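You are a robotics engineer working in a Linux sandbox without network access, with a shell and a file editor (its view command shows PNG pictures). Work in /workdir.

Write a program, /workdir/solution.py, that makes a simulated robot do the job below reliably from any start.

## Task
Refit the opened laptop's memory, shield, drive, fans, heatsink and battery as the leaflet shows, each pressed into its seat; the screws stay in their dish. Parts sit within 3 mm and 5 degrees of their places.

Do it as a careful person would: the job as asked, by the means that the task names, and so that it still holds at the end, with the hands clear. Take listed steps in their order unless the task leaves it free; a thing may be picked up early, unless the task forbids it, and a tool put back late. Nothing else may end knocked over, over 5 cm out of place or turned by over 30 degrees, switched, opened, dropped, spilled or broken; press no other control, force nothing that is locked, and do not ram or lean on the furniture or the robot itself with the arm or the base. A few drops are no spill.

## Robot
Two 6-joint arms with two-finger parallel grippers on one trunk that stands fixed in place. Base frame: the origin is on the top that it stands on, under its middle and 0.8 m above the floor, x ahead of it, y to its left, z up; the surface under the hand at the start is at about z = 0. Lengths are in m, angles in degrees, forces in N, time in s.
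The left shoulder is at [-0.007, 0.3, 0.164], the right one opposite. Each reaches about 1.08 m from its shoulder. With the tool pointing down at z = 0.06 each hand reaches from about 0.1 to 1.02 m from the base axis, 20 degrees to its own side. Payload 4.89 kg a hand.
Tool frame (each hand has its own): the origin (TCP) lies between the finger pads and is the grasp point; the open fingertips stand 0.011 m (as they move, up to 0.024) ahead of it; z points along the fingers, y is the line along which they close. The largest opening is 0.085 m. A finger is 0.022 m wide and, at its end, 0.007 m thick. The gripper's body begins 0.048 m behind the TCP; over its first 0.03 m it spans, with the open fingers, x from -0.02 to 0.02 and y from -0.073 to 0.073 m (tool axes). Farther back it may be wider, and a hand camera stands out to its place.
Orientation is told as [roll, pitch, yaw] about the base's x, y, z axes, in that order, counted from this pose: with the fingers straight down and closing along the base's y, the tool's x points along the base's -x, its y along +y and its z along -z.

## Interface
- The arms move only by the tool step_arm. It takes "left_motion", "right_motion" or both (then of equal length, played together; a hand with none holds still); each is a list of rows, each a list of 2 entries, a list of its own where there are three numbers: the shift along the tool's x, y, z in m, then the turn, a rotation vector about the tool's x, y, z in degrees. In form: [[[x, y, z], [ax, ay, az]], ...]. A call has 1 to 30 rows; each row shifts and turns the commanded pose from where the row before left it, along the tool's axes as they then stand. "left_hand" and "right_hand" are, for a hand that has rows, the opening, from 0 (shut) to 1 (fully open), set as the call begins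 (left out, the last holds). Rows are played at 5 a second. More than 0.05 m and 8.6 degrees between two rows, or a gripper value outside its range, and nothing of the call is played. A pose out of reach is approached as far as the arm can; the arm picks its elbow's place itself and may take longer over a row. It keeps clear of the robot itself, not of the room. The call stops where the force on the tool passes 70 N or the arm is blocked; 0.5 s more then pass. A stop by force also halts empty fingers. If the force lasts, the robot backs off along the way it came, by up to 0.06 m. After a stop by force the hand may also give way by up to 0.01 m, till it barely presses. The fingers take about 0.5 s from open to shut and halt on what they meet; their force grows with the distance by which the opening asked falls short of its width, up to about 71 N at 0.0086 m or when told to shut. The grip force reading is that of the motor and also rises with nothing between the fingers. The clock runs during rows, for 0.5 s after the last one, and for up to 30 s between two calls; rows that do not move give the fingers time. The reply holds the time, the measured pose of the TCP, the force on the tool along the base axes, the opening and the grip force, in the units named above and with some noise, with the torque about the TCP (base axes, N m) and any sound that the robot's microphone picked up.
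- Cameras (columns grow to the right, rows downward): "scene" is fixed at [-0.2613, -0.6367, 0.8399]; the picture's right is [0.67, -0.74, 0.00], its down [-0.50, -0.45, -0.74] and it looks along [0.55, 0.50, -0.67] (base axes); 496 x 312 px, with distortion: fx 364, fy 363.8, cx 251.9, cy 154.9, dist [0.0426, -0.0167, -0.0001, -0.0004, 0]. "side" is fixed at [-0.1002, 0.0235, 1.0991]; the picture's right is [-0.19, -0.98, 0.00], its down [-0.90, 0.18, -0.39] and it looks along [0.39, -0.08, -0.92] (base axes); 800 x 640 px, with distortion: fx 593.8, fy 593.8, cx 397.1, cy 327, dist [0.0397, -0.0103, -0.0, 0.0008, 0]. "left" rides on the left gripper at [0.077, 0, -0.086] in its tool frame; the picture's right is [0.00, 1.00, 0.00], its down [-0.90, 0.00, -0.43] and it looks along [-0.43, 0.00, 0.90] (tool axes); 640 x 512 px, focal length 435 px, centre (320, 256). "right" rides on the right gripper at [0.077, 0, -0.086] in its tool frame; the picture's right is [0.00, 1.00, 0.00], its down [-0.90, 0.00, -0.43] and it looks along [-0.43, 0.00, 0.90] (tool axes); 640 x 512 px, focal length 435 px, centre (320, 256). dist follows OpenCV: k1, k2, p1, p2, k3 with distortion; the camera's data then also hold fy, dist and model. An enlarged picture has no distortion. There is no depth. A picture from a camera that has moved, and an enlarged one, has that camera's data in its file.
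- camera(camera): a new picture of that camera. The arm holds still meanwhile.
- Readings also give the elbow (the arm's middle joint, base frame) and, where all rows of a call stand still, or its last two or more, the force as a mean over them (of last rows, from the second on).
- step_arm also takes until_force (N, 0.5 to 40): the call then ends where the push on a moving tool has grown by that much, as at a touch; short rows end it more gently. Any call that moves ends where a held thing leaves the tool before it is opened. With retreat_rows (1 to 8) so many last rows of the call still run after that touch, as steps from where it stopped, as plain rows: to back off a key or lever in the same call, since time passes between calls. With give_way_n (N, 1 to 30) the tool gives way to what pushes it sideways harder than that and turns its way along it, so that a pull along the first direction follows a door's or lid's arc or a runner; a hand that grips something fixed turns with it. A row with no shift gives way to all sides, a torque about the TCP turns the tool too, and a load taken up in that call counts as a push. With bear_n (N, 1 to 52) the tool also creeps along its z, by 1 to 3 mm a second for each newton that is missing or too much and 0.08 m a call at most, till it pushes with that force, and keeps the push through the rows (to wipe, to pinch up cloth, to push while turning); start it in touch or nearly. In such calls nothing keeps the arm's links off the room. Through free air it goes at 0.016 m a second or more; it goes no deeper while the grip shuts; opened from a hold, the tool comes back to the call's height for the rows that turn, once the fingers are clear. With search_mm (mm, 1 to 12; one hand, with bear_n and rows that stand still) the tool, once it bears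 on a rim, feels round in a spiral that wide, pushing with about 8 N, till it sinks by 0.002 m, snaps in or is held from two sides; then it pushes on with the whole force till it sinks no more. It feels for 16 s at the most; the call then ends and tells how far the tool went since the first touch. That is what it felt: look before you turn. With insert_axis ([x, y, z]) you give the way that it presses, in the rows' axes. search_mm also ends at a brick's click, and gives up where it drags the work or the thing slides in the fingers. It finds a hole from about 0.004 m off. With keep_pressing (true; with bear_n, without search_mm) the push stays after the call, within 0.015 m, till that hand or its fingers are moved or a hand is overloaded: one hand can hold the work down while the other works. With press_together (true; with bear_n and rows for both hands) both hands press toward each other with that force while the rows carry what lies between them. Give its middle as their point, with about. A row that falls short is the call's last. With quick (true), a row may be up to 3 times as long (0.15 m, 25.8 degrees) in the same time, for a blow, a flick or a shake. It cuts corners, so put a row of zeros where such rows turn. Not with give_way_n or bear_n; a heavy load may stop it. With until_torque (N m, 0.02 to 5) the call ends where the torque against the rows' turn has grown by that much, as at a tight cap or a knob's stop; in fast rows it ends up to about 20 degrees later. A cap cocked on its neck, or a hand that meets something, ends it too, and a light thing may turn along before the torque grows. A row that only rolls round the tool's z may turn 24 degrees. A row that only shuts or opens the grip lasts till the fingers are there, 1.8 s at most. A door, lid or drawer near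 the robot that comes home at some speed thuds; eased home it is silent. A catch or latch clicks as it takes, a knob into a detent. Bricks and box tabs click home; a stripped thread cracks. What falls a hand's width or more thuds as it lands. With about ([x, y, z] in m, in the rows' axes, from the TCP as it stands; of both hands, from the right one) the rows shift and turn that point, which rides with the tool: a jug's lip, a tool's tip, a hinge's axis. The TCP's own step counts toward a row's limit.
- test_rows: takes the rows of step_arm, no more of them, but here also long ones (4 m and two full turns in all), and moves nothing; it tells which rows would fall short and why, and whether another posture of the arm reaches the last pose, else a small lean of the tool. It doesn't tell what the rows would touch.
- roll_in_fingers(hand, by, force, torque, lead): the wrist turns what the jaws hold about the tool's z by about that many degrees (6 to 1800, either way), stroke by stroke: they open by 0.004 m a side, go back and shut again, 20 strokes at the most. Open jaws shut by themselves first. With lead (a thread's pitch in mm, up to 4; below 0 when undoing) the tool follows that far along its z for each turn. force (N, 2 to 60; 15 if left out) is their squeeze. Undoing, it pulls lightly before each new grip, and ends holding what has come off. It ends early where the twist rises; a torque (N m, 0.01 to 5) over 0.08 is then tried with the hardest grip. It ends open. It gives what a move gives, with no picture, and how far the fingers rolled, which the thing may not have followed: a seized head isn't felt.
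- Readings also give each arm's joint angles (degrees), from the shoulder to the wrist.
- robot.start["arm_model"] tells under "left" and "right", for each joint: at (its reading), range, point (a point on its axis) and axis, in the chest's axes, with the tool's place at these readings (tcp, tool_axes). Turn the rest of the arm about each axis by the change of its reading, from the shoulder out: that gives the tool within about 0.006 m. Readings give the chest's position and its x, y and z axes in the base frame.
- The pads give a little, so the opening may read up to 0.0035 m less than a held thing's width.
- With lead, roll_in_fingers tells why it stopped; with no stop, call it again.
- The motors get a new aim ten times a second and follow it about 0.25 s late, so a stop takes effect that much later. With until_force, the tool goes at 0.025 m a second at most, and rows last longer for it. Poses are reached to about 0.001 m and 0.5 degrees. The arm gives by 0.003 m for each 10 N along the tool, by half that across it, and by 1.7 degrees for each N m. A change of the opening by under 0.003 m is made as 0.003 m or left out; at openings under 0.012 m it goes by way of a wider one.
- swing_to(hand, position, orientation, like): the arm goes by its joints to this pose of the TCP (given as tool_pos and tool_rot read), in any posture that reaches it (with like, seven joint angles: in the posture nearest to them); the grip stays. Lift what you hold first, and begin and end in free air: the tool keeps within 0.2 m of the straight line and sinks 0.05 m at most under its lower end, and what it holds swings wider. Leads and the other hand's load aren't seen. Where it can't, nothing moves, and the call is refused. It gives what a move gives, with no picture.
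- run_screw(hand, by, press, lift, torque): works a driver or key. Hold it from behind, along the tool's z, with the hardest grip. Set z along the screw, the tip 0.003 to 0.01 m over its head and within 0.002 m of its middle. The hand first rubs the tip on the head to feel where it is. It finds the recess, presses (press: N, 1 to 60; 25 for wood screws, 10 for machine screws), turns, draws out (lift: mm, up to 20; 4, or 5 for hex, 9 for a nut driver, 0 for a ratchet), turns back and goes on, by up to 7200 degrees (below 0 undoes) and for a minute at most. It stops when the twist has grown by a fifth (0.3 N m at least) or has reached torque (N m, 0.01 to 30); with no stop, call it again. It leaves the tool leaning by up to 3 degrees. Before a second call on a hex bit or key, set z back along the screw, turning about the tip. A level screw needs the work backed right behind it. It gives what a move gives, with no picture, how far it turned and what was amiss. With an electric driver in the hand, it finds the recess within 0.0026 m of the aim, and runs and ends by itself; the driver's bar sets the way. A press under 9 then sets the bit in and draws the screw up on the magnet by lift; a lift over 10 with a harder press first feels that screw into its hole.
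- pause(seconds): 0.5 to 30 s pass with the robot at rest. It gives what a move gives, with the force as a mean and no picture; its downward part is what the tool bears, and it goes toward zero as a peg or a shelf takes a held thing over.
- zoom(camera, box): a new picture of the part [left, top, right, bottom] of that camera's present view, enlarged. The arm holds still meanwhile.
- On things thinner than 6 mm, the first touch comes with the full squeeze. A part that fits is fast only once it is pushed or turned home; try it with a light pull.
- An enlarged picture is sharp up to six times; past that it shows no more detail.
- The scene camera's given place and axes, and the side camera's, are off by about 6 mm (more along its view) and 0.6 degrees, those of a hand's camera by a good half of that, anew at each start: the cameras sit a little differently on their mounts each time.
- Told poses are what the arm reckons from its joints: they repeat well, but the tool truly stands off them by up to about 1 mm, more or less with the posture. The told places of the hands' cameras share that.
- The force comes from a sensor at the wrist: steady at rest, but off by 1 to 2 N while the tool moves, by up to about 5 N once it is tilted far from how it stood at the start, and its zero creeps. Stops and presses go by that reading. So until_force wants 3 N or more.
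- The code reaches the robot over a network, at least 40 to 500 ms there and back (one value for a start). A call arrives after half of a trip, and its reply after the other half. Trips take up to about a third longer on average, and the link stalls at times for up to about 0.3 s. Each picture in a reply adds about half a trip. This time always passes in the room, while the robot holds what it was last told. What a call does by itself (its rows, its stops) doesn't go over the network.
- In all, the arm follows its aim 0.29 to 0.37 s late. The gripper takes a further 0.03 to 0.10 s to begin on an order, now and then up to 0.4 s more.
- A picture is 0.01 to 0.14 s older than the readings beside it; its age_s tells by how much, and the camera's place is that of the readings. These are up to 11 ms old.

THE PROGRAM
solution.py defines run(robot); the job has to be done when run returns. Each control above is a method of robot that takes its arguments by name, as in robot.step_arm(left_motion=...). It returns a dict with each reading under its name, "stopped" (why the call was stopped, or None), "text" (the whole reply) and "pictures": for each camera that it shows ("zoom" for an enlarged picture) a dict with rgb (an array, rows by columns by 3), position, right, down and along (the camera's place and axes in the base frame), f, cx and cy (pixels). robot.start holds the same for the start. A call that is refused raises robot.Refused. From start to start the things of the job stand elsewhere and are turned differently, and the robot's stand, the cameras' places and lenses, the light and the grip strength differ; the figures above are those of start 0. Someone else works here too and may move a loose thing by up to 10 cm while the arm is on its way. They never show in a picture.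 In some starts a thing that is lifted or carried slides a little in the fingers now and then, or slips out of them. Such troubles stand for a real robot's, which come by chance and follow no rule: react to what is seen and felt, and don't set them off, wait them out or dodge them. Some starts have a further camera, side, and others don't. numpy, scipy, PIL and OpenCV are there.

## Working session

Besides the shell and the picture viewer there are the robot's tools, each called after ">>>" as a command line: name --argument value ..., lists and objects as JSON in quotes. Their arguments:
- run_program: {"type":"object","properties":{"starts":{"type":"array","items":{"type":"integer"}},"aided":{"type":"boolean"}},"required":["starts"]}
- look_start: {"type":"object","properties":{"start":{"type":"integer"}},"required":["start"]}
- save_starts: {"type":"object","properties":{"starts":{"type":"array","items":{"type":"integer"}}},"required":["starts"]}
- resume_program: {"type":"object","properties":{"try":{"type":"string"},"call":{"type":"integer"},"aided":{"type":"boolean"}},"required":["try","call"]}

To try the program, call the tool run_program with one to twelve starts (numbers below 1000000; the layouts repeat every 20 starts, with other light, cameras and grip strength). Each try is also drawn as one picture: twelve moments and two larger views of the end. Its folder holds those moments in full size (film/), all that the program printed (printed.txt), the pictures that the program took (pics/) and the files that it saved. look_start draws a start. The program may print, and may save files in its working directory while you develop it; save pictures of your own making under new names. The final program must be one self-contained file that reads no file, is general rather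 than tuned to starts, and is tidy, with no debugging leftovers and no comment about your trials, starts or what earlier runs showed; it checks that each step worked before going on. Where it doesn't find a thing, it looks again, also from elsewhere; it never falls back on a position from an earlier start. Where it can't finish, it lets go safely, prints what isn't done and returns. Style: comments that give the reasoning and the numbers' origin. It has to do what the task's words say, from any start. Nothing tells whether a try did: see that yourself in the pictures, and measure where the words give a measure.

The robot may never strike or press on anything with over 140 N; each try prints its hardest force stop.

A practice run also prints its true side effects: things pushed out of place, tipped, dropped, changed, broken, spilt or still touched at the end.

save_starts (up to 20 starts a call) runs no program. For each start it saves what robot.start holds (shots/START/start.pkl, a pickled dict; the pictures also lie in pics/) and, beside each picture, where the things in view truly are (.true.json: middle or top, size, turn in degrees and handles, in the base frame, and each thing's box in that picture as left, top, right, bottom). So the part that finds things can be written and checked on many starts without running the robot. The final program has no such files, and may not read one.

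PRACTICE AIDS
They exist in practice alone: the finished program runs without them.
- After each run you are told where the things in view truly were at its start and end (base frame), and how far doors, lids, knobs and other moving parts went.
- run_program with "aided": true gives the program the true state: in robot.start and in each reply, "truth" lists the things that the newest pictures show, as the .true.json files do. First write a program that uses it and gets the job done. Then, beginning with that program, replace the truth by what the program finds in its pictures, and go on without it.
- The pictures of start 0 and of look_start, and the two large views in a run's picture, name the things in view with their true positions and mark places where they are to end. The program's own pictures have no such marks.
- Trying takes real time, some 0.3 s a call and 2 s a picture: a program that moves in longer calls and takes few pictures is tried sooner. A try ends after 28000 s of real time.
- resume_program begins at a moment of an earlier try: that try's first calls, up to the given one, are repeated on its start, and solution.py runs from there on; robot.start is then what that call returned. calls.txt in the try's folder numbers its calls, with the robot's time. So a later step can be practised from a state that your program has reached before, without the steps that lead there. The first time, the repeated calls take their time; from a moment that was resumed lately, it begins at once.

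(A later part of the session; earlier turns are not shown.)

```bash
cd /workdir && sed -n 1,340p src/e_job.py
```

```text
# ---------------------------------------------------------------- the parts
# Outlines alone fit look-alikes too (a blue module, a black drive, the shield's own bed), and fit either way round.
# These tests tell them apart; each ratio lies between what the thing itself gives and what they give.

def green_with_label(colours):
    red, green, blue = np.median(colours(-10, -6, -25, 25), 0)
    label, chip = colours(-1, 5, 20, 26), colours(-1, 5, -27, -21)
    return green > 1.1 * max(red, blue) and label.mean() > 1.1 * chip.mean()


def teal_with_sticker(colours):
    red, green, blue = np.median(colours(-4, 4, -25, 25), 0)
    contacts, sticker = (np.median(colours(*patch)[:, 0]) for patch in ((-8, 8, 38.3, 38.8), (3.6, 8, -36.7, -32.4)))
    return min(green, blue) > 1.3 * red and contacts > 1.5 * red and sticker > 1.9 * red


def plain_with_mark(colours):
    lid = colours(-16, -2, -30, 30).mean(1)
    mark, around = colours(3, 7, -8.5, -5.5), colours(-1, 11, -13, -1)
    return lid.std() < 0.15 * lid.mean() and np.median(mark) < 0.95 * np.median(around)


def brown_plate(colours):
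    plate, hub = np.median(colours(-42, -28, -12, 12), 0), np.median(colours(-7, 7, -7, 7), 0)
    return plate[0] / plate[2] > 1.17 * hub[0] / hub[2]  # against the grey hub, which shares the light's colour


def black_plate(colours):
    return not brown_plate(colours)


def dark_with_label(colours):
    body = [np.median(colours(-25, 25, y, y + 5)) for y in (-139, -90, 134)]  # beyond and before the label, other end
    return np.median(colours(-12, 12, -127, -97)) > 2 * max(body)


class Grip:
    """A way to take a part: x, y (mm) and yaw of the hand on it, the width between the pads, and the least lean."""

    def __init__(self, x, y, yaw, width, lean=0, least_overlap=3):
        self.pose, self.width, self.lean = level((x * MM, y * MM, -OVERLAP), yaw), width * MM, lean
        self.opening = min(self.width + 0.007, OPEN)
        # Upright fingers ride up over an edge under 3 mm; leaning ones reach down with a corner, which bites.
        self.least_overlap = (1.2 if lean else least_overlap) * MM

    def hold(self, turn, lean):
        """The hand's pose in the part's frame, turned half round or not, and leaning about the closing line."""
        # The strip in which a leaning pad meets the part is centred on the grip.
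        strip = np.sign(lean) * min(FINGER, OVERLAP / np.tan(np.radians(abs(lean) or 1))) / 2
        return self.pose @ level((0, 0, 0), turn) @ frame((strip, 0, 0)) @ on_tips(lean, self.width)


def board_grips(length, breadth):
    """By its ends, for which its seat has room; lying flat on something, with leaning fingers wherever they fit."""
    return [Grip(0, 0, 0, length), Grip(0, 0, 90, breadth, LEAN), Grip(0, 0, 0, length, LEAN),
            *(Grip(0, side * length / 4, 90, breadth, LEAN) for side in (-1, 1))]


def grips_along(x, y, yaw, width, shift, least_overlap=3):
    """One grip, then the same with leaning fingers, and shifted either way along the gripped edges."""
    way = np.array([np.cos(np.radians(yaw)), np.sin(np.radians(yaw))])
    return [Grip(*(x, y) + side * shift * way, yaw, width, lean, least_overlap)
            for lean in (0, LEAN) for side in (0, -1, 1)]


class Part:
    """Lengths are given in mm.

    seat: x, y, z and yaw of the part in the laptop, once it has snapped in. grips: in the order of trying.
    squeeze: how much narrower than the part the jaws are asked to be, at about 7 N a millimetre.
    release: the offset from its seat at which it is let go, with the fingertips just clear of what stands beside it.
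    middle: where to push it home. ends: the right and the left one, if they have slots of their own.
    carry: the height of its top on the way. slides: near its seat there is little room to grip it again.
    way: the offsets from its seat through which it goes in, if not straight down. hover: the height over the first
    of them, or over the release, from which on its far ends may touch.
    """

    def __init__(self, name, drawing, test, seat, grips, release=(0, 0, 0), middle=(0, 0, 0), ends=(),
                 squeeze=2.8, carry=52, slides=False, way=None, hover=5):
        self.name, self.drawing, self.test, self.grips, self.slides = name, drawing, test, grips, slides
        self.seat = level(np.multiply(seat[:3], MM), seat[3])
        self.way = way or [frame(np.multiply(release, MM))]
        self.squeeze, self.hover, self.carry = np.multiply((squeeze, hover, carry), MM)
        self.middle, self.ends = np.multiply(middle, MM), np.reshape(ends, (-1, 3)) * MM
        # How it lies when it leans on the laptop's rim or on a rest, with one edge 14 mm higher than the other.
        breadth, length = np.degrees(np.arcsin(0.014 / np.ptp(drawing.outline, axis=0)[:2]))
        self.slants = [frame(turn=np.multiply(side, turn)) for turn in ((length, 0, 0), (0, breadth, 0)) for side in (-1, 1)]

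    def miss(self, offset):
        """How far an offset from its seat puts its worst corner aside."""
        return np.linalg.norm((carry(offset, self.drawing.outline) - self.drawing.outline)[:, :2], axis=1).max()

    def caught(self, offset):
        """For the right and the left end, whether an offset from its seat puts it on top of something."""
        return (carry(offset, self.ends) - self.ends)[:, 2] > CAUGHT if len(self.ends) else (False, False)

    def looks_right(self, view, pose):
        return self.test is None or self.test(lambda *patch: view.colours(pose, *patch))


def on_tips(lean, width):
    """The pose of a leaning hand whose fingertips' lowest edge is at the origin."""
    return frame(turn=(0, lean, 0)) @ frame((-np.sign(lean) * FINGER / 2, 0, tip_ahead(width)))


def tipped(x, y, z, tilt, pitch=0., yaw=0.):
    """An offset (mm, degrees) of the heatsink, turned about its left fin's back end: right end up, front down."""
    corner = frame((-0.033, 0.17, 0))
    return corner @ frame(np.multiply((x, y, z), MM), (-tilt, pitch, yaw)) @ inverse(corner)


# The heatsink's fins go between the fans and the side walls, with less play than the arm's aim is good to, and an
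# antenna lead overhangs the left fin's front corner. The fingers let the heatsink pivot at 0.25 N m, so aiming that fin
# deeper than it can go keeps it bearing down with a harmless newton.
THREADING = [
    # It comes down 7 mm farther back, is moved against the wall so that it leaves the fan's edge, and sinks to the floor.
    tipped(-7, 0.8, 0, 2.5, 1.2), tipped(-7, 0.8, -1, 2.7, 1.2), tipped(-7, 1.5, -1, 2.7, 1.2), tipped(-7, 1.5, -6, 3.8, 1.2),
    # It is slid forward, nose down under the lead; the turn makes up for its lagging.
    tipped(1.2, 1.4, -6, 3.8, 1.2, -0.45),
    # The right fin is only laid on the edge of its fan, 5 mm up, and is rubbed into its slot afterwards.
    tipped(0.8, 1.2, -6, 2.2, 0.3, -0.3)]

OVERLAP = 0.0043  # of the fingertips below a part's top: its rest is 5 mm down
LEAN = 16  # degrees, from which on the fingers' corners hold a 2 mm board that lies flat
PROUD, CAUGHT = 0.001, 0.0023  # a part that has not snapped in stands 1.1 mm higher, one caught on an edge 2.5 or more

# A seat keeps its fan turned as it was set. Half a degree takes the fans' front corners out of the fins' way.
FANS = [Part('brown fan', BROWN_FAN, brown_plate, (-16.2, 119, 14, -0.5), grips_along(-6.2, -2.7, 1.2, 69.3, 7),
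             release=(0, 0, 1), middle=(-28, 0, 0)),
        Part('black fan', BLACK_FAN, black_plate, (-17.7, -115.5, 14, 0.5), grips_along(-6.2, 2.3, -1.5, 70.8, 7),
             release=(0, 0, 1), middle=(-28, 0, 0))]

# In the leaflet's order. Seats: screw holes over their bosses, the rest as the leaflet's view from above has them.
PARTS = [
    Part('memory', MEMORY, green_with_label, (-72.9, 29.9, 12.1, 0.2), board_grips(67.2, 30),
         release=(0, 0, 4), middle=(2, 0, 0.9), slides=True),
    # The drive's seat is flush with the laptop's rim, on which it would hang; so it is aimed a little wide of that.
    Part('drive', DRIVE, teal_with_sticker, (-111.1, -4.3, 12.8, 0.2), board_grips(80, 21.8),
         release=(0.8, 0, 5.5), middle=(3, 0, 0), slides=True),
    Part('shield', SHIELD, plain_with_mark, (-74.9, 29.9, 14.4, 0), board_grips(74, 41.8),
         release=(0, 0, 2), slides=True),
    *FANS,
    Part('heatsink', HEATSINK, None, (-37.7, -1.5, 14.1, 0.07), grips_along(-44.1, -82, 90.6, 16, 8, least_overlap=1.5),
         middle=(12.5, 5, 0.2), ends=[(18, -161, 0.3), (18, 165, 0.3)], squeeze=6, hover=9, way=THREADING),
    # The battery passes over an antenna lead that stands 50 mm high.
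    Part('battery', BATTERY, dark_with_label, (72.8, -3.1, 14.7, 0), grips_along(0, 0, -90, 62, 25),
         release=(0, 0, 6), squeeze=5, carry=68, slides=True),
]


# ---------------------------------------------------------------- finding things

LIKELY = 0.45  # share of fitting edges worth a closer look: clutter gives about 0.4, the thing itself 0.55 to 1


class Bench:
    """What is known of the laptop and the parts, and the means to look for them."""

    def __init__(self, robot):
        self.link = Link(robot)
        self.arms = [Arm(self.link, 'left'), Arm(self.link, 'right')]
        self.laptop = None
        self.places = {}  # where each part was last seen
        self.seated = {}  # where each fitted part sits in the laptop
        self.overviews = collections.deque(maxlen=6)  # the latest wide pictures of the bench
        self.covered = set()  # the strips of the bench that have been looked at
        self.tried = set()  # the grips that failed where the part now lies

    def use(self, arm):
        if arm is not self.arm:
            self.arm.park()
            self.arm = arm
            arm.unpark()

    def covers(self, laptop):
        return [(part.drawing, laptop @ pose) for part, pose in self.seated.items()]

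    def look_from(self, pose):
        self.arm.travel(pose, CLEAR, OPEN)
        return self.arm.look()

    def close_views(self, point, distance):
        """Two pictures of a point, if possible from ways 20 degrees apart, which tells its height to 0.3 mm."""
        poses = self.arm.lookouts(point, distance, (-25, 25, 0, -55, 55), (4, 12, -4, 20, -12, 28, -20, -28))
        if not poses:
            return []
        eyes = [carry(pose, CAMERA) for pose in poses]
        apart = np.minimum(np.linalg.norm(eyes - eyes[0], axis=1), distance * np.radians(20))
        return [self.look_from(poses[0]), self.look_from(poses[apart.argmax()])]

    def overview(self, arm, y, x=0.3, lean=12):
        """A picture of half a metre of the bench, if that arm can take it."""
        pose = leaning((x, y, 0.3), 0, lean)
        if arm.reaches(pose):
            self.use(arm)
            self.overviews.append(self.look_from(pose))
            self.covered.add((arm, y, x, lean))
            yield self.overviews[-1]

    def wide_views(self, last):
        """Pictures in which to search: round where a thing was last, those at hand, then the whole bench anew."""
        at_hand = list(self.overviews)
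        slants = (0.3, 12), (0.3, -8), (0.24, 22)  # x and lean for the bench's middle, its back and its front
        if last is not None:
            for slant in slants:
                yield from self.overview(self.arm, last[1, 3], *slant)
        yield from reversed(at_hand)
        left, right = self.arms
        strips = [(left, -0.3), (left, 0.2), (left, 0.5), (left, 0.8), (left, -0.05), (right, -0.55), (right, -0.8)]
        for slant in slants:
            for strip in sorted(strips, key=lambda strip: strip + slant in self.covered):
                yield from self.overview(*strip, *slant)

    def spot_laptop(self, view):
        for start in view.anywhere(LAPTOP, 0, 2):
            pose, share = fit(LAPTOP, start, [view], self.covers(start), play=(0.006, 1.5), whole=0.3)
            if share > LIKELY:
                return pose

    def spot_part(self, part, view):
        if part in view.searched:
            return None
        view.searched.add(part)
        starts = [start @ level((0, 0, 0), turn) for start in view.anywhere(part.drawing, 0.015, 12) for turn in (0, 180)]
        found = [fit(part.drawing, start, [view], play=(0.006, 3), whole=0.8) for start in starts]
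        found = [(pose, share) for pose, share in found if share > LIKELY and part.looks_right(view, pose)]
        return max(found, key=lambda item: item[1])[0] if found else None

    def find_laptop(self):
        last = self.laptop
        if last is None or not self.calibrate(last):
            guesses = (self.spot_laptop(view) for view in self.wide_views(last))
            if not any(self.calibrate(guess) for guess in guesses if guess is not None):
                raise Lost('the laptop is nowhere to be seen')

    def calibrate(self, guess):
        """Measures the laptop and how the camera sits on the hand: it lies flat, in one place, in every view."""
        arm, sightings = self.arm, []
        poses = [pose for yaw in (-70, 0, 70, -35, 35) for pose in
                 arm.lookouts(carry(guess, (-0.02, 0, 0.01)), 0.25, [yaw], (12, 20, 28, 4, -4, -12, -20))[:1]]
        for view in map(self.look_from, poses[:3]):
            seen, share = locate(LAPTOP, guess, [view], 0.02, 4, self.covers(guess), play=(0.005, 1))
            if share > LIKELY:
                sightings.append((view.told, inverse(view.camera) @ seen))
        if len(sightings) < 3:
            return False
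        corners = np.array([(x, y, 0.01) for x in (-0.08, 0.06) for y in (-0.1, 0.1)])

        def posed(x):
            return frame(x[:3] * MM, x[3:6]), level(guess[:3, 3] * [1, 1, 0] + x[6:9] * MM, yaw_of(guess) + x[9])

        def gaps(x):
            mount, laptop = posed(x)
            return np.ravel([carry(told @ mount @ seen, corners) - carry(laptop, corners) for told, seen in sightings])

        # The mount is good to about 4 mm and 0.4 degrees, a sighting to 0.4 mm, the bench's height to 0.2 mm.
        x = least_squares(lambda x: np.r_[gaps(x) / (0.4 * MM), x[:3] / 4, x[3:6] / 0.4, x[8] / 0.2], np.zeros(10)).x
        if abs(gaps(x)).max() > 0.002:  # it was moved between the pictures
            return False
        arm.mount[:], self.laptop = posed(x)
        arm.calibrated = True
        return True

    def sight_laptop(self, views, covers):
        """Follows the loose laptop over a few millimetres; gives whether these pictures show it there."""
        pose, share = locate(LAPTOP, self.laptop, views, 0.006, 2, self.covers(self.laptop) + covers,
                             play=(0.0007, 0.15), whole=0.08)
        if share > LIKELY:
            self.laptop = pose
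        return share > LIKELY

    def lose_laptop(self):
        self.arm.calibrated = False  # so that it is looked for afresh
        raise Trouble('the laptop is not where it was')

    def plan(self, hold, poses, width, least=0):
        """The arm, and its hold(turn, lean), that reach a part at all these poses with the least lean; or no hold."""
        options = []
        for arm, turn in itertools.product(self.arms, (0, 180)):
            for lean in (side * lean for lean in range(least, 33, 2) for side in (-1, 1)):
                hands = [steadied(pose) @ hold(turn, lean) for pose in poses]
                if all(tilt_of(hand) < 45 and arm.reaches(raised(hand, height), width)
                       for hand in hands for height in (0, 0.035, 0.07)):
                    # With the camera on the robot's side of the hand it stays clear of the leaflet.
                    behind = sum(max(0, abs(yaw_of(hand)) - 100) for hand in hands)
                    cost = abs(lean) + 6 * (arm is not self.arm) + 0.2 * behind + 5 * (turn != 0)
                    options.append((cost, arm, hold(turn, lean)))
                    break
        return min(options, key=lambda option: option[0])[1:] if options else (self.arm, None)

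    def plan_carry(self, part, pose):
        """The arm, the first untried grip and the hold with which the part can go from there to its seat."""
        for grip in (grip for grip in part.grips if grip not in self.tried):
            arm, hold = self.plan(grip.hold, [pose, self.laptop @ part.seat], grip.width + 0.005, grip.lean)
            if hold is not None:
                return arm, grip, hold
        return self.plan_touch(flat(pose), 0)[0], None, None

    def plan_touch(self, place, width):
        return self.plan(lambda turn, lean: level((0, 0, 0), turn) @ on_tips(lean, width), [place], width)

    def employ(self, arm):
        """Goes on with this arm, whose camera has to have measured the laptop."""
        self.use(arm)
        if not arm.calibrated:
            self.find_laptop()

    def confirm(self, part, guess):
        """Close pictures of the place, and the part's pose in them, or None."""
        self.employ(self.plan_carry(part, guess)[0])
        views = self.close_views(guess[:3, 3], max(0.19, 1.6 * part.drawing.size))
        best, best_share = None, LIKELY
        # It may have dropped since: to the height of the laptop's inside and of the rests, to the bench, or in between.
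        starts = [level((*guess[:2, 3], height), yaw_of(guess)) for height in (guess[2, 3], 0.015, 0.005, 0.011)]
        for start in starts[:3] + [starts[3] @ slant for slant in part.slants] if views else ():
            pose, share = locate(part.drawing, start, views, 0.015, 8, play=(0.006, 3 + tilt_of(start) / 3))
            if share > best_share and any(part.looks_right(view, pose) for view in views):
                best, best_share = pose, share
            if best_share > 0.75:
                break
        return views, best

    def find(self, part):
        """Two close pictures of the part; its pose is then in places."""
        last = self.places.get(part)
        for guess in itertools.chain([last], (self.spot_part(part, view) for view in self.wide_views(last))):
            for _ in range(2):
                if guess is None:
                    break
                views, pose = self.confirm(part, guess)
                if pose is not None:
                    self.places[part] = pose
                    return views
                guess = self.spot_part(part, views[0]) if views else None  # it may lie just beside
        raise Lost(f'the {part.name} is nowhere to be seen')


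# ---------------------------------------------------------------- the job
```

```bash
cd /workdir && sed -n 340,680p src/e_job.py
```

```text
LANE = 0.12  # from the laptop's middle: parts from behind it pass here, between the leaflet and the antenna lead
PUSHES = (10, 25, 52)  # N: push fits take up to 45, and the force reading may be 5 off
EFFORTS = (1, 2, 3) + 6 * (1,)  # how many of those the neighbours get: tight ones may unseat each other for a while
ROUNDS = 30  # of looking and acting for one part: three do without mishap, and a mishap costs about four


class Job(Bench):
    def __init__(self, robot):
        super().__init__(robot)
        self.grip = None  # the one in use
        self.taken = None  # the poses of the hand and of the part where it took what it now holds
        self.hushed = 0  # how many sounds had been heard when all parts in the laptop were last known to be fast

    def offset(self, part, pose):
        return inverse(self.laptop @ part.seat) @ pose

    def inspect(self, part):
        """Finds the part; gives two pictures of it, and its offset from its seat."""
        self.employ(self.arm)
        views = self.find(part)
        pose = self.places[part]
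        if np.linalg.norm(self.offset(part, pose)[:3, 3]) < 0.03 and not self.sight_laptop(views, [(part.drawing, pose)]):
            self.lose_laptop()
        return views, self.offset(part, pose)

    def feel(self, part):
        if abs(self.arm.width - self.grip.width) > 0.003 or self.arm.read('grasp_force') < 3:
            raise Trouble(f'the {part.name} is not between the fingers')

    def grasp(self, part, hold, views):
        """Shuts the fingers on the part; gives its pose in the hand's frame."""
        arm, grip = self.arm, self.grip
        arm.travel(raised(self.places[part] @ hold, 0.024), CLEAR, grip.opening)
        close = arm.look()
        if fit(part.drawing, self.places[part], [close])[1] < 0.5 * fit(part.drawing, self.places[part], views)[1]:
            raise Trouble(f'the {part.name} is not where it was')
        pose = self.places[part] = locate(part.drawing, self.places[part], views + [close], 0.003, 3)[0]
        goal = steadied(pose) @ hold
        # The fingertips come down as they shut. So the open ones feel for that room first, and rise by as much again.
        advance = round(tip_ahead(grip.width) - tip_ahead(grip.opening), 3)
        if not arm.descend(raised(goal, 0.008)):
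            arm.lower(0.008 + advance)
        if OVERLAP - advance - (arm.pose - goal)[2, 3] < grip.least_overlap:
            raise Trouble(f'the fingers find no room beside the {part.name}')
        if advance:
            arm.shift(UP * advance)
        arm.fingers(grip.width - part.squeeze)
        self.feel(part)
        self.taken = arm.pose, pose.copy()
        return inverse(arm.pose) @ pose

    def pick(self, part, grip, hold, views):
        """Takes the part up; gives its pose in the hand's frame."""
        self.grip = grip
        self.tried.add(grip)
        arm, held, pose = self.arm, self.grasp(part, hold, views), self.places[part]
        arm.shift(UP * 0.008, 0.002)
        self.bring(part, held, raised(pose, max(0.02, part.carry - pose[2, 3])), 0.01)
        held = self.sight_held(part, held, arm.look())
        self.tried.clear()
        return held

    def bring(self, part, held, pose, stride):
        """Moves the held part to a pose. A jolt may be taken for its loss, so the fingers are asked before giving up."""
        for _ in range(3):
            try:
                self.arm.move(pose @ inverse(held), stride=stride)
                return
            except Slip:
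                pass
            finally:
                self.places[part] = self.arm.pose @ held
                self.feel(part)
        raise Trouble(f'the {part.name} keeps shifting in the fingers')

    def sight_held(self, part, held, view):
        self.feel(part)
        hand = self.arm.pose
        pose, share = locate(part.drawing, hand @ held, [view], 0.006, 6, play=(0.0005, 0.7), whole=0.1)
        if share < 0.35:
            raise Trouble(f'the {part.name} does not show in the hand as it was taken')
        return inverse(hand) @ pose

    def sight_both(self, part, held):
        """The part's pose in the hand, and whether the laptop shows too: in one picture the arm's errors cancel."""
        view = self.arm.look()
        held = self.sight_held(part, held, view)
        return held, self.sight_laptop([view], [(part.drawing, self.arm.pose @ held)])

    def approach(self, part, held):
        """Carries the part over its seat and makes sure that the laptop is still there."""
        arm = self.arm
        start, seat = flat(arm.pose @ held), self.laptop @ part.seat
        start[2, 3] = height = max(start[2, 3], part.carry)
        stops, (x, y, _) = [start], carry(inverse(self.laptop), start[:3, 3])
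        if x > LANE:
            stops += [level(carry(self.laptop, (LANE, along, height)), yaw_of(start)) for along in (y, part.seat[1, 3])]
        # A long part makes any big turn over the laptop's middle.
        if part.drawing.size > 0.1 and abs(wrap(yaw_of(start) - yaw_of(seat))) > 15:
            stops += [level((*self.laptop[:2, 3], height), yaw_of(pose)) for pose in (start, seat)]
        over = raised(seat, height - seat[2, 3])
        for stop in stops + [over]:
            self.bring(part, held, stop, 0.02)
        held, seen = self.sight_both(part, held)
        if not seen:  # a hand that leans far looks along the laptop rather than into it
            self.bring(part, held, level((*self.laptop[:2, 3], 0.12), yaw_of(seat)), 0.02)
            held, seen = self.sight_both(part, held)
            self.bring(part, held, over, 0.02)
        if not seen:
            self.lose_laptop()
        return held

    def place(self, part, held):
        arm, held = self.arm, self.approach(part, held)
        for height, slack, tries in (part.hover + 0.007, 0.002, 2), (part.hover, 0.0009, 6):
            for attempt in range(tries):
                goal = raised(self.laptop @ part.seat @ part.way[0], height) @ inverse(held)
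                if attempt > 1:  # each approach leaves the arm up to 0.5 mm and 0.25 degrees off, anew
                    arm.move(raised(goal, 0.004) @ level((0, 0, 0), 2 * (-1) ** attempt))
                arm.descend(goal)
                held = self.sight_both(part, held)[0]
                offset = inverse(raised(self.laptop @ part.seat @ part.way[0], height)) @ arm.pose @ held
                if part.miss(offset) < slack + 0.0001 * attempt:
                    break
        if arm.lower(height + offset[2, 3]):
            arm.shift(UP * MM)  # fingertips that bear on something would catch on it as they open
        self.insert(part, held, part.way[1:])

    def insert(self, part, held, way):
        """Takes the part through these last offsets from its seat, and lets go.

        They are played in one go: aiming anew from an arm that friction has bent would overshoot when it comes free.
        """
        hands = [self.laptop @ part.seat @ offset @ inverse(held) for offset in way]
        self.places[part] = self.laptop @ part.seat
        if hands:
            self.taken = None  # from here on it is better left than lifted out
            self.arm.follow([pose for a, b in zip([self.arm.pose] + hands, hands) for pose in between(a, b, 4) + [b, b]])
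        self.let_go()

    def shuffle(self, part, grip, hold, views, offset):
        """Puts the heatsink in again without lifting it out: its left fin would hook the fan, and the laptop with it."""
        self.grip = grip
        self.tried.add(grip)
        held = self.grasp(part, hold, views)
        self.tried.clear()
        self.taken = None
        # The right fin is lifted first: drawn along in its slot, it would turn the fan and drag the laptop.
        # A left fin that is in already is not drawn back, which would pull its fan loose.
        left_is_in = np.linalg.norm(carry(offset, part.ends[1]) - part.ends[1]) < CAUGHT
        way = part.way[-2:] if left_is_in else [tipped(0, 0, 4, 2), tipped(-7, 0.8, 4, 2, 1.2), *part.way[1:]]
        self.insert(part, self.sight_both(part, held)[0], way)

    def let_go(self):
        """Opens only a little before rising: a finger that met the rim would push the loose laptop along."""
        arm, self.taken = self.arm, None
        width = arm.width + 0.003
        for _ in range(4):
            if not arm.fingers(width):
                break
            arm.shift(UP * MM)  # a fingertip has caught on something
        if arm.pose[2, 3] < CLEAR:
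            arm.shift(UP * 0.04)

    def recover(self, part):
        """After a trouble: what is still held goes back to where it was taken, and the hand comes up empty."""
        arm = self.arm
        if self.taken is not None and arm.read('grasp_force') > 3:
            hand, self.places[part] = self.taken
            with contextlib.suppress(Trouble):
                arm.travel(raised(hand, 0.01), hand[2, 3] + 0.04, stride=0.02)
            arm.lower(arm.tip[2], 0.002)
        self.let_go()

    def height(self):
        """Of the shut fingertips' lowest edge."""
        return self.arm.tip[2] - FINGER / 2 * abs(self.arm.pose[2, 0])

    def touch(self, part, spot, width=0):
        """Sets the fingertips, this far apart along the part's y, on a spot of its top."""
        place = level(carry(self.places[part], spot), yaw_of(self.places[part]))
        arm, hold = self.plan_touch(place, width)
        if hold is None:
            raise Trouble(f'neither hand reaches the {part.name}')
        self.use(arm)
        arm.travel(raised(place @ hold, 0.02), CLEAR, width)
        if not (arm.descend(raised(place @ hold, 0.005)) or arm.lower(0.016)):
            raise Trouble(f'the {part.name} is not under the fingers')

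    def slide(self, part):
        """Draws the part to its seat under the fingertips, whose rubber holds better than what it lies on."""
        self.touch(part, (0, 0, 0), min(OPEN, np.ptp(part.drawing.outline[:, 1]) - 0.022))  # spread, to turn it too
        arm = self.arm
        goal = flat(self.laptop @ part.seat @ part.way[-1]) @ inverse(flat(self.places[part])) @ arm.pose
        goal[2, 3] = arm.pose[2, 3]
        arm.move(goal, stride=0.003, **arm.bearing(4))
        arm.shift(UP * 0.03, 0.005)

    def rub(self, part):
        """Circles with the fingertips on the right fin until it drops off the edge of its fan into its slot."""
        self.touch(part, part.ends[0])
        self.arm.rows([STILL] * 3, search_mm=3, **self.arm.bearing(15))
        self.arm.push(2)
        self.arm.shift(UP * 0.03, 0.005)

    def nudge(self, part, turn):
        """Drags a part that no grip takes 30 mm on: off what it leans on, or else away from the laptop's rim."""
        pose = self.places[part]
        inside = all(abs(carry(inverse(self.laptop), pose[:3, 3]))[:2] < LAPTOP.outline[:, :2].max(0))
        way = [1, 1, 0] * (pose[:3, 2] if tilt_of(pose) > 5 else (self.laptop - pose)[:3, 3] * (1 if inside else -1))
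        way = carry(level((0, 0, 0), turn), 0.03 * way / np.linalg.norm(way))
        self.tried.clear()
        self.touch(part, (0, 0, 0))
        self.arm.shift(way, 0.003, **self.arm.bearing(4))
        self.places[part] = frame(way / 2) @ pose  # it may or may not have followed
        self.arm.shift(UP * 0.03, 0.005)

    def loose(self):
        """How many parts in the laptop are not fast: the newest, less one for each snap and plus one for each pop."""
        sounds = self.link.sounds[self.hushed:]
        return 1 - sounds.count('snap') + sounds.count('pop')

    def popped(self):
        return 'pop' in self.link.sounds[self.hushed:]

    def proud(self, part, spot):
        """How high over its seated place the spot under the fingertips stands."""
        return self.height() - carry(self.laptop @ part.seat, spot)[2]

    def bear_down(self, part, spot, forces):
        """Pushes harder and harder until something snaps, and lifts the hand."""
        before, force = self.loose(), 0
        for harder in forces:
            # What is caught on an edge is not forced: if it gave way, the strained arm would strike it home.
            if self.loose() < before or (force and self.proud(part, spot) > CAUGHT):
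                break
            force = harder
            self.arm.push(force)
        # Eased off by steps: an arm that springs back all at once drags the part out of its seat again.
        for step in [step for step in (25, 10, 2) if step < force]:
            self.arm.push(step)
        self.arm.shift(UP * 0.03, 0.005)

    def press(self, part, forces):
        """Presses the part's middle; gives how proud that stood at first."""
        self.touch(part, part.middle)
        proud = self.proud(part, part.middle)
        self.bear_down(part, part.middle, forces)
        return proud

    def press_others(self, effort, allowed):
        """A pop does not tell which part came loose, so they are pressed in turn until no more than allowed are."""
        for other in sorted(self.seated, key=lambda other: other not in FANS):  # the fans come loose most easily
            if self.loose() > allowed and self.popped() and (other in FANS or effort == 3):
                self.places[other] = self.laptop @ self.seated[other]
                self.press(other, PUSHES[:effort])

    def fasten(self, part, offset):
        """Presses the part in, and again those that it has levered out; gives whether all of them are fast."""
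        if part.caught(offset)[1]:  # pictures often show the left fin too high, so it is felt for
            self.touch(part, part.ends[1])
            proud = self.proud(part, part.ends[1])
            self.arm.shift(UP * 0.03, 0.005)
            if proud > 2 * PROUD:
                return False
        for effort in EFFORTS:
            heard = len(self.link.sounds)
            self.press_others(effort, 1)
            if self.loose() > 0 or effort == 1:
                proud = self.press(part, PUSHES)
                if proud > PROUD and self.loose() > 0 and len(self.link.sounds) == heard:
                    return False
                self.press_others(effort, 0)
            if self.loose() <= 0:
                return True
            if len(self.link.sounds) == heard and (effort == 3 or not self.popped()):
                return True  # all is down and takes the full push in silence: a snap went unheard
        return False

    def refit(self, part):
        """Looks, does what the part's place calls for, and looks again, until it is fast in its seat."""
        fast, pressed, slides, rubs, searches = False, False, 0, 0, 0
        turns = itertools.cycle((0, 70, -70))
        self.tried.clear()
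        for _ in range(ROUNDS):
            try:
                views, offset = self.inspect(part)
                miss = part.miss(offset)
                if fast and miss < 0.003:
                    self.seated[part], self.hushed = part.seat @ offset, len(self.link.sounds)
                    return
                arm, grip, hold = self.plan_carry(part, self.places[part])
                hung, fast = part.caught(offset)[0], False
                near = 0.002 if self.loose() > 0 else 0.003  # a seat draws its part in from there
                if hung and miss < 0.003 and rubs < 2:
                    pressed, rubs = False, rubs + 1
                    self.rub(part)
                elif not (hung or pressed) and miss < near:
                    fast, pressed = self.fasten(part, offset), True
                elif part.slides and slides < 3 and miss < (0.012 if grip else 0.03):
                    pressed, slides = False, slides + 1
                    self.slide(part)
                elif grip is None:
                    self.nudge(part, next(turns))
                elif arm is not self.arm:
                    continue  # the next look is the other hand's
                elif miss < 0.008 and len(part.ends):
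                    pressed, rubs = False, 0
                    self.shuffle(part, grip, hold, views, offset)
                else:
                    pressed, slides, rubs = False, 0, 0
                    self.place(part, self.pick(part, grip, hold, views))
            except Trouble as trouble:
                print(f'{part.name}: {trouble}')
                with contextlib.suppress(Trouble):
                    self.recover(part)
                searches += isinstance(trouble, Lost)
                if searches == 2:
                    raise
        raise Trouble(f'the {part.name} does not go into its seat')

    def begin(self):
        """The left arm works first; the right one makes room."""
        for arm in self.arms:
            arm.draw_back()
        self.arms[1].park()


def run(robot):
    job = Job(robot)
    try:
        job.begin()
        for part in PARTS:
            job.refit(part)
        print('All parts are refitted.')
    except Trouble as trouble:  # each step has let go and raised the hand before it gives up
        print(f'Stopped: {trouble}. Not refitted:', ', '.join(part.name for part in PARTS if part not in job.seated))
```

```bash
cd /workdir && cat src/a_head.py src/c_vision.py
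```

```text
"""Refits an opened laptop's memory, drive, shield, fans, heatsink and battery, in the leaflet's order.

Each thing is known by a drawing of its edges, which is searched for in the hand cameras' pictures and then fitted to
them. A part is taken by its edges, sighted in the hand together with the laptop, set down, and pressed with the
fingertips until it snaps in. After every action it is looked at again, and where it then lies decides the next one;
so a part that was moved, slipped or caught on an edge is dealt with like any other.
"""
import collections
import contextlib
import itertools
import re

import cv2
import numpy as np
from scipy import fft
from scipy.optimize import least_squares
from scipy.spatial.transform import Rotation

MM = 0.001
UP = np.array([0., 0., 1.])


class Trouble(Exception):
    """A step did not work; the message says how."""


class Slip(Trouble):
    """The robot ended a move because what it held seemed to leave the fingers."""


class Short(Trouble):
    """The arm fell short of a pose that it cannot take."""


class Lost(Trouble):
    """A thing does not show anywhere on the bench."""


# ---------------------------------------------------------------- poses (4 x 4, metres, degrees)

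def frame(position=(0, 0, 0), turn=(0, 0, 0)):
    """The pose with this origin, turned by this rotation vector."""
    pose = np.eye(4)
    pose[:3, :3] = Rotation.from_rotvec(turn, degrees=True).as_matrix()
    pose[:3, 3] = position
    return pose


def level(position, yaw=0.):
    return frame(position, UP * yaw)


def leaning(position, yaw, lean, roll=0.):
    """A pose from the angles in which the robot tells its tool's orientation."""
    return frame(position, Rotation.from_euler('xyz', [roll, lean, yaw], degrees=True).as_rotvec(degrees=True))


def raised(pose, height):
    return frame(UP * height) @ pose


def inverse(pose):
    return np.linalg.inv(pose)


def carry(pose, points):
    return np.asarray(points, float) @ pose[:3, :3].T + pose[:3, 3]


def turn_of(pose):
    return Rotation.from_matrix(pose[:3, :3]).as_rotvec(degrees=True)


def yaw_of(pose):
    return np.degrees(np.arctan2(pose[1, 0], pose[0, 0]))


def tilt_of(pose):
    return np.degrees(np.arccos(min(1., pose[2, 2])))


def flat(pose):
    return level(pose[:3, 3], yaw_of(pose))


def steadied(pose):
    """A measured pose, without a tilt so small that it may be the measurement's own."""
    return pose if tilt_of(pose) > 1.5 else flat(pose)


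def wrap(angle):
    return (angle + 180) % 360 - 180


def tip_ahead(width):
    """How far the fingertips stand ahead of the TCP: they swing on 55 mm links (24 mm shut, 11 mm open)."""
    return np.sqrt(0.055 ** 2 - (width / 2 - 0.006) ** 2) - 0.0307


# ---------------------------------------------------------------- seeing

class View:
    """A picture from a hand camera, in which drawings can be searched for and measured."""

    def __init__(self, picture, mount, hand, width):
        self.rgb = cv2.GaussianBlur(picture['rgb'].astype(np.float32), (0, 0), 0.7)
        self.slopes = [cv2.Sobel(self.rgb, -1, *way, scale=1 / 8) for way in ((1, 0), (0, 1))]
        # Most of a picture is plain, so its lower quartile of slopes is the camera's grain.
        self.faint = max(1.0, 3 * np.percentile(np.hypot(*self.slopes).mean(2), 25))
        axes = np.stack([picture['right'], picture['down'], picture['along']], 1)
        self.told = frame(picture['position'], Rotation.from_matrix(axes).as_rotvec(degrees=True))
        self.mount = mount  # the camera's true place on the hand; shared, so calibrating mends old views too
        self.searched = set()  # the parts that were sought in it
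        self.focal = picture['f']
        self.centre = np.array([picture['cx'], picture['cy']]) - 0.5
        self.clear = np.zeros(self.rgb.shape[:2], np.uint8)
        self.clear[3:-3, 3:-3] = 1
        for side in (-1, 1):
            finger = [(x, side * y, z) for x in (-0.012, 0.012) for y in (width / 2, width / 2 + 0.008)
                      for z in (-tip_ahead(width), 0.02)]
            knuckle = [(x, side * y, 0.025) for x in (-0.015, 0.015) for y in (0.4 * width, width / 2 + 0.045)]
            self.block(self.clear, cv2.convexHull(np.float32(self.pixels(hand, finger + knuckle)))[:, 0])

    @property
    def camera(self):
        return self.told @ self.mount

    def pixels(self, pose, points):
        seen = carry(inverse(self.camera) @ pose, points)
        return self.centre + self.focal * seen[..., :2] / np.maximum(seen[..., 2:], 0.01)

    @staticmethod
    def block(mask, corners):
        corners = [np.int32(np.round(corners))]
        cv2.fillPoly(mask, corners, 0)
        cv2.polylines(mask, corners, True, 0, 7)

    def mask(self, covers):
        """The pixels that neither the fingers nor the (drawing, pose) pairs in covers hide."""
        mask = self.clear.copy()
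        for drawing, pose in covers:
            self.block(mask, self.pixels(pose, drawing.outline))
        return mask

    @staticmethod
    def sample(image, pixels, how=cv2.INTER_LINEAR):
        return cv2.remap(image, np.float32(pixels), None, how)

    def colours(self, pose, x0, x1, y0, y1):
        """Red, green and blue at 49 spots of a patch (mm) on a thing's top."""
        spots = np.stack(np.broadcast_arrays(np.linspace(x0, x1, 7)[None], np.linspace(y0, y1, 7)[:, None], 0), -1)
        return self.sample(self.rgb, self.pixels(pose, spots * MM)).reshape(-1, 3) + 1

    def search(self, drawing, guess, radius, turn, covers=(), count=1):
        """The likeliest poses within radius and turn of the guess, best first.

        The picture is laid flat at the thing's height, and its edge directions are correlated with the
        drawing's. Clutter has no favourite direction and sums to nothing, whatever the light.
        """
        pixel = (self.camera[2, 3] - guess[2, 3]) / self.focal
        cell = max(pixel, np.clip(radius / 8, drawing.size / 120, max(drawing.size / 40, 0.002)))
        half, span, fine = int(drawing.size / cell) + 2, int(radius / cell) + 1, round(cell / pixel)
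        cells = 2 * (half + span) + 1
        axis = ((np.arange(cells * fine) + 0.5) / fine - cells / 2) * cell
        grid = np.stack(np.broadcast_arrays(axis[None], axis[:, None], np.median(drawing.points[:, 2])), -1)
        pixels = self.pixels(level(guess[:3, 3]), grid)
        flat = self.sample(self.rgb, pixels)
        slope = cv2.Sobel(flat, -1, 1, 0, scale=1 / 8) + 1j * cv2.Sobel(flat, -1, 0, 1, scale=1 / 8)
        power = (abs(slope) ** 2).mean(2) + (2 * self.faint) ** 2
        maps = np.dstack([slope.mean(2) / np.sqrt(power), (slope ** 2).mean(2) / power]).view(np.float32)
        maps *= self.sample(self.mask(covers), pixels, cv2.INTER_NEAREST)[..., None]
        maps = cv2.GaussianBlur(cv2.resize(maps, (cells, cells), interpolation=cv2.INTER_AREA), (0, 0), 0.6)
        size = [fft.next_fast_len(cells)] * 2
        spectra = fft.fft2(maps.view(np.complex64).transpose(2, 0, 1), size)

        steps = int(np.radians(turn) * drawing.size / (1.5 * cell)) + 1
        yaws = np.linspace(-turn, turn, 2 * steps + 1)
        best, best_yaw = np.zeros((2, 2 * span + 1, 2 * span + 1))
        for yaw in yaws:
            axes = (level((0, 0, 0), yaw) @ guess)[:3, :3]
            spots = np.round(drawing.points @ axes[:2].T / cell).astype(int) + half
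            outward = drawing.normals @ (axes[0] + 1j * axes[1])
            wanted = np.c_[-drawing.tones * outward, (drawing.tones == 0) * outward ** 2]
            pattern = np.zeros((2, 2 * half + 1, 2 * half + 1), np.complex64)
            np.add.at(pattern, (slice(None), spots[:, 1], spots[:, 0]), wanted.T)
            score = fft.ifft2((spectra * fft.fft2(pattern, size).conj()).sum(0)).real[:2 * span + 1, :2 * span + 1]
            best_yaw[score > best] = yaw
            best = np.maximum(best, score)

        poses = []
        while len(poses) < count and best.max() > 0:
            row, column = np.unravel_index(best.argmax(), best.shape)
            pose = level((0, 0, 0), best_yaw[row, column]) @ guess
            pose[:3, 3] = guess[:3, 3] + cell * np.array([column - span, row - span, 0])
            # A wide search is coarse, too coarse to start a fit from.
            poses += self.search(drawing, pose, 2 * cell, 2 * (yaws[1] - yaws[0]), covers) if span > 16 else [pose]
            cv2.circle(best, (int(column), int(row)), 8, 0, -1)
        return poses

    def anywhere(self, drawing, height, count):
        """The likeliest poses in the whole picture, for a thing at about this height."""
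        eye, way = self.camera[:3, 3], self.camera[:3, :3] @ [0, -0.2, 1]
        return self.search(drawing, level(eye + way * (height - eye[2]) / way[2]), 0.75 * eye[2], 180, count=count)

    def match(self, drawing, pose, reach, mask):
        """Looks across each drawn edge, reach pixels either way, for the edge in the picture.

        Gives the drawn points in sight, where each is seen, the way across it, and which were found.
        """
        points = drawing.points.copy()
        eye = (inverse(pose) @ self.camera)[:3, 3]
        # Where a side wall faces the camera, the outline that shows is its lower edge.
        points[:, 2] -= drawing.walls * (((eye - points) * drawing.normals).sum(1) > 0)
        pixels = self.pixels(pose, points)
        sight = self.sample(mask, pixels[None], cv2.INTER_NEAREST)[0] > 0
        points, pixels, tones = points[sight], pixels[sight], drawing.tones[sight, None]
        if not sight.any():
            return points, pixels, pixels, sight[sight]
        along = self.pixels(pose, points + MM * np.cross(UP, drawing.normals[sight])) - pixels
        along /= np.linalg.norm(along, axis=1, keepdims=True)
        across = along[:, ::-1] * [-1, 1]
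        offsets = np.arange(-reach - 1., reach + 2)
        rungs = pixels[:, None] + offsets[:, None] * across[:, None]
        slopes = np.stack([sum(self.sample(image, rungs + k * along[:, None], cv2.INTER_CUBIC) for k in (-2, 0, 2))
                           for image in self.slopes], -1) / 3
        rise, crosswise = (np.einsum('nkcd,nd->nkc', slopes, way) for way in (across, along))
        strength = np.where(tones, -tones * rise.mean(2), np.sqrt((rise ** 2).mean(2)))
        before, here, after = strength[:, :-2], strength[:, 1:-1], strength[:, 2:]
        peaks = (here > before) & (here >= after) & (here > self.faint + 2 * abs(crosswise[:, 1:-1]).mean(2))
        merit = peaks * np.sqrt(abs(here)) * np.exp(-(offsets[1:-1] / (reach + 1)) ** 2)
        pick = np.arange(len(points)), merit.argmax(1)
        bend = np.minimum(before - 2 * here + after, -1e-6)[pick]
        shift = offsets[1:-1][pick[1]] + np.clip(0.5 * (before - after)[pick] / bend, -0.5, 0.5)
        return points, pixels + shift[:, None] * across, across, merit[pick] > 0


def fit(drawing, guess, views, covers=(), play=(0.002, 1.), whole=0.2):
    """Refines a pose by least squares over the edges; gives it with the share of them that fit.

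    play is how far height (m) and tilt (degrees) are expected to differ from the guess. A few edges fit
    anywhere, so the share is counted out of at least the part whole of the drawing, in sight or not.
    """
    spread = [0.02, 0.02, play[0], play[1], play[1], 20.]
    masks = [view.mask(covers) for view in views]

    def posed(x):
        return guess @ frame(*np.split(x * spread, 2))

    def misses(x):
        pose = posed(x)
        return np.concatenate([((view.pixels(pose, points) - seen) * across).sum(1)[found]
                               for view, (points, seen, across, found) in zip(views, matches)])

    def costs(x):
        # Stray edges count less and less; neighbouring points err together, so ten count as one.
        miss = misses(x) / (0.3 * reach)
        return np.r_[miss / (1 + miss ** 2) ** 0.4 / np.sqrt(10), x]

    x = np.zeros(6)
    for reach in (6, 4, 3, 2, 2):
        matches = [view.match(drawing, posed(x), reach, mask) for view, mask in zip(views, masks)]
        x = least_squares(costs, x, method='lm', max_nfev=50).x
    in_sight = sum(len(match[0]) for match in matches)
    return posed(x), (abs(misses(x)) < 1).sum() / max(in_sight, whole * len(drawing.points) * len(views))


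def locate(drawing, guess, views, radius, turn, covers=(), **options):
    """The best fit near the guess, and its share: from the guess itself and from what a search turns up."""
    starts = [guess] + views[-1].search(drawing, guess, radius, turn, covers, count=2)
    found = [fit(drawing, start, views, covers, **options) for start in starts]
    # Long straight edges fit all along their length, so the guess is left only for something clearly better.
    return max(found, key=lambda item: item[1] + 0.02 * (item is found[0]))
```

```bash
cd /workdir && ls runs/111_start72 | head -20; cat runs/111_start72/printed.txt | head -60; wc -l runs/111_start72/calls.txt; grep -n -i "block" runs/111_start72/calls.txt | head -5; cat off.py | head -60
```

```text
calls.txt
film
film.png
pics
printed.txt
solution.py
drive: the drive is not between the fingers
drive: the fingers find no room beside the drive
shield: the fingers find no room beside the shield
battery: the battery is not where it was
battery: the left hand did not arrive: stopped in row 12 (left hand): the arm was blocked (forearm on something outside); the commanded pose is now the measured one
battery: the left hand did not arrive: stopped in row 12 (left hand): the arm was blocked; the commanded pose is now the measured one
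battery: the left hand did not arrive: stopped in row 12 (left hand): the arm was blocked (forearm on something outside); the commanded pose is now the measured one
battery: the left hand did not arrive: stopped in row 12 (left hand): the arm was blocked (forearm on something outside); the commanded pose is now the measured one
battery: the left hand did not arrive: stopped in row 12 (left hand): the arm was blocked (forearm on something outside); the commanded pose is now the measured one
battery: the left hand did not arrive: stopped in row 12 (left hand): the arm was blocked (forearm on something outside); the commanded pose is now the measured one
battery: the left hand did not arrive: stopped in row 12 (left hand): the arm was blocked (forearm on something outside); the commanded pose is now the measured one
battery: the left hand did not arrive: stopped in row 12 (left hand): the arm was blocked (forearm on something outside); the commanded pose is now the measured one
battery: the left hand did not arrive: stopped in row 12 (left hand): the arm was blocked; the commanded pose is now the measured one
battery: the left hand did not arrive: stopped in row 12 (left hand): the arm was blocked; the commanded pose is now the measured one
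battery: the left hand did not arrive: stopped in row 12 (left hand): the arm was blocked; the commanded pose is now the measured one
battery: the left hand did not arrive: stopped in row 12 (left hand): the arm was blocked (forearm on something outside); the commanded pose is now the measured one
battery: the left hand did not arrive: stopped in row 12 (left hand): the arm was blocked (forearm on something outside); the commanded pose is now the measured one
battery: the left hand did not arrive: stopped in row 12 (left hand): the arm was blocked (forearm on something outside); the commanded pose is now the measured one
battery: the left hand did not arrive: stopped in row 12 (left hand): the arm was blocked (forearm on something outside); the commanded pose is now the measured one
battery: the left hand did not arrive: stopped in row 12 (left hand): the arm was blocked (forearm on something outside); the commanded pose is now the measured one
battery: the left hand did not arrive: stopped in row 12 (left hand): the arm was blocked (forearm on something outside); the commanded pose is now the measured one
battery: the left hand did not arrive: stopped in row 12 (left hand): the arm was blocked (forearm on something outside); the commanded pose is now the measured one
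battery: the left hand did not arrive: stopped in row 12 (left hand): the arm was blocked (forearm on something outside); the commanded pose is now the measured one
battery: the left hand did not arrive: stopped in row 12 (left hand): the arm was blocked (forearm on something outside); the commanded pose is now the measured one
battery: the left hand did not arrive: stopped in row 12 (left hand): the arm was blocked (forearm on something outside); the commanded pose is now the measured one
battery: the left hand did not arrive: stopped in row 12 (left hand): the arm was blocked; the commanded pose is now the measured one
battery: the left hand did not arrive: stopped in row 12 (left hand): the arm was blocked (forearm on something outside); the commanded pose is now the measured one
battery: the left hand did not arrive: stopped in row 12 (left hand): the arm was blocked (forearm on something outside); the commanded pose is now the measured one
battery: the left hand did not arrive: stopped in row 12 (left hand): the arm was blocked (forearm on something outside); the commanded pose is now the measured one
battery: the left hand did not arrive: stopped in row 12 (left hand): the arm was blocked (forearm on something outside); the commanded pose is now the measured one
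battery: the left hand did not arrive: stopped in row 12 (left hand): the arm was blocked; the commanded pose is now the measured one
battery: the left hand did not arrive: stopped in row 12 (left hand): the arm was blocked; the commanded pose is now the measured one
battery: the left hand did not arrive: stopped in row 12 (left hand): the arm was blocked (forearm on something outside); the commanded pose is now the measured one
Stopped: the battery does not go into its seat. Not refitted: battery
847 runs/111_start72/calls.txt
# off.py RUN_START : heatsink and fan states from the pictures of a run without a log
import sys,glob,json,types,re
from PIL import Image
from fin import *
np.set_printoptions(precision=1,suppress=True,linewidth=170)
BY={p.name:p for p in PARTS}; H=BY['heatsink']
CAM=np.eye(4); CAM[:3,:3]=Rotation.from_matrix(np.array([[0,1,0],[0.9,0,0.43],[0.43,0,-0.9]]).T).as_matrix(); CAM[:3,3]=CAMERA
def load(run):
    r=run.split('_'); d='/workdir/runs/%03d_start%s'%(int(r[0]),r[1])
    fs=sorted((f for f in glob.glob(d+'/pics/*.json') if '000_' not in f),key=lambda f:int(f.split('/')[-1].split('_')[0]))
    calls=[l.split() for l in open(d+'/calls.txt')]; cams=[int(c[0]) for c in calls if c[3]=='camera']
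    out=[]
    for f,n in zip(fs,cams):
        j=json.load(open(f)); told=frame(j['position'],Rotation.from_matrix(np.stack([j['right'],j['down'],j['along']],1)).as_rotvec(degrees=True))
        out.append(dict(n=n,t=float(calls[n-1][1]),file=f[:-4]+'png',j=j,hand=told@inverse(CAM),arm='left' if 'left' in f else 'right'))
    return out
def view(s,mount):
    return View({**s['j'],'rgb':np.array(Image.open(s['file']).convert('RGB'))},mount,s['hand'],OPEN)
def calib(S,guess,name):
    st=pickle.load(open('shots/0/start.pkl','rb')); job=Job(types.SimpleNamespace(start=st)); job.arm=job.arms[name=='right']
    it=iter(S); job.look_from=lambda pose: view(next(it),job.arm.mount)
    ok=job.calibrate(guess); return ok,job.arm.mount,job.laptop
import pickle
def one(a):
    run,lap,first=a; S=load(run); out=['== '+run]
    for i in range(1,5):
        ok,mount,L=calib(S[i:],level(lap),'left')
        if ok: break
    out.append(str((ok,i)))
    last=first
    for a,b in zip(S,S[1:]):
        if a['n']<first or a['arm']!='left' or b['arm']!='left' or min(a['hand'][2,3],b['hand'][2,3])<0.12 or b['n']-a['n']>3: continue
        vs=[view(a,mount),view(b,mount)]
        L2,sh=locate(LAPTOP,L,vs,0.012,3,[(p.drawing,L@p.seat) for p in PARTS[:6]],play=(0.0007,0.15),whole=0.08)
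        if sh<0.45: out.append('%d no laptop %.2f'%(a['n'],sh)); continue
        L=L2; res=[]
        for p in FANS:
            T,sh=locate(p.drawing,L@p.seat,vs,0.002,3,play=(0.0005,0.5)); o=inverse(L@p.seat)@T
            res.append('(%4.1f %4.1f %4.1f)'%(o[0,3]*1000,o[1,3]*1000,yaw_of(o)))
        T,sh=locate(H.drawing,raised(L@H.seat,0.001),vs,0.015,8,play=(0.006,3)); o=inverse(L@H.seat)@T
        (rx,ry,rz),(lx,ly,lz)=(carry(o,H.ends)-H.ends)*1000
        out.append('%4d +%3d %s [y%4.1f Lx%4.1f z%4.1f Rx%4.1f z%4.1f p%4.1f] %.2f lap %s %.1f'%(a['n'],a['n']-last,' '.join(res),o[1,3]*1000,lx,lz,rx,rz,turn_of(o)[1],sh,L[:2,3]*1000,yaw_of(L))); last=a['n']
    return '\n'.join(out)
if __name__=='__main__':
    import multiprocessing as mp
    with mp.Pool(2) as p: print('\n'.join(p.map(one,[('111_63',(0.3,-0.3,0),330),('111_62',(0.3,0.3,0),600),('111_64',(0.3,-0.3,0),750)])))
```

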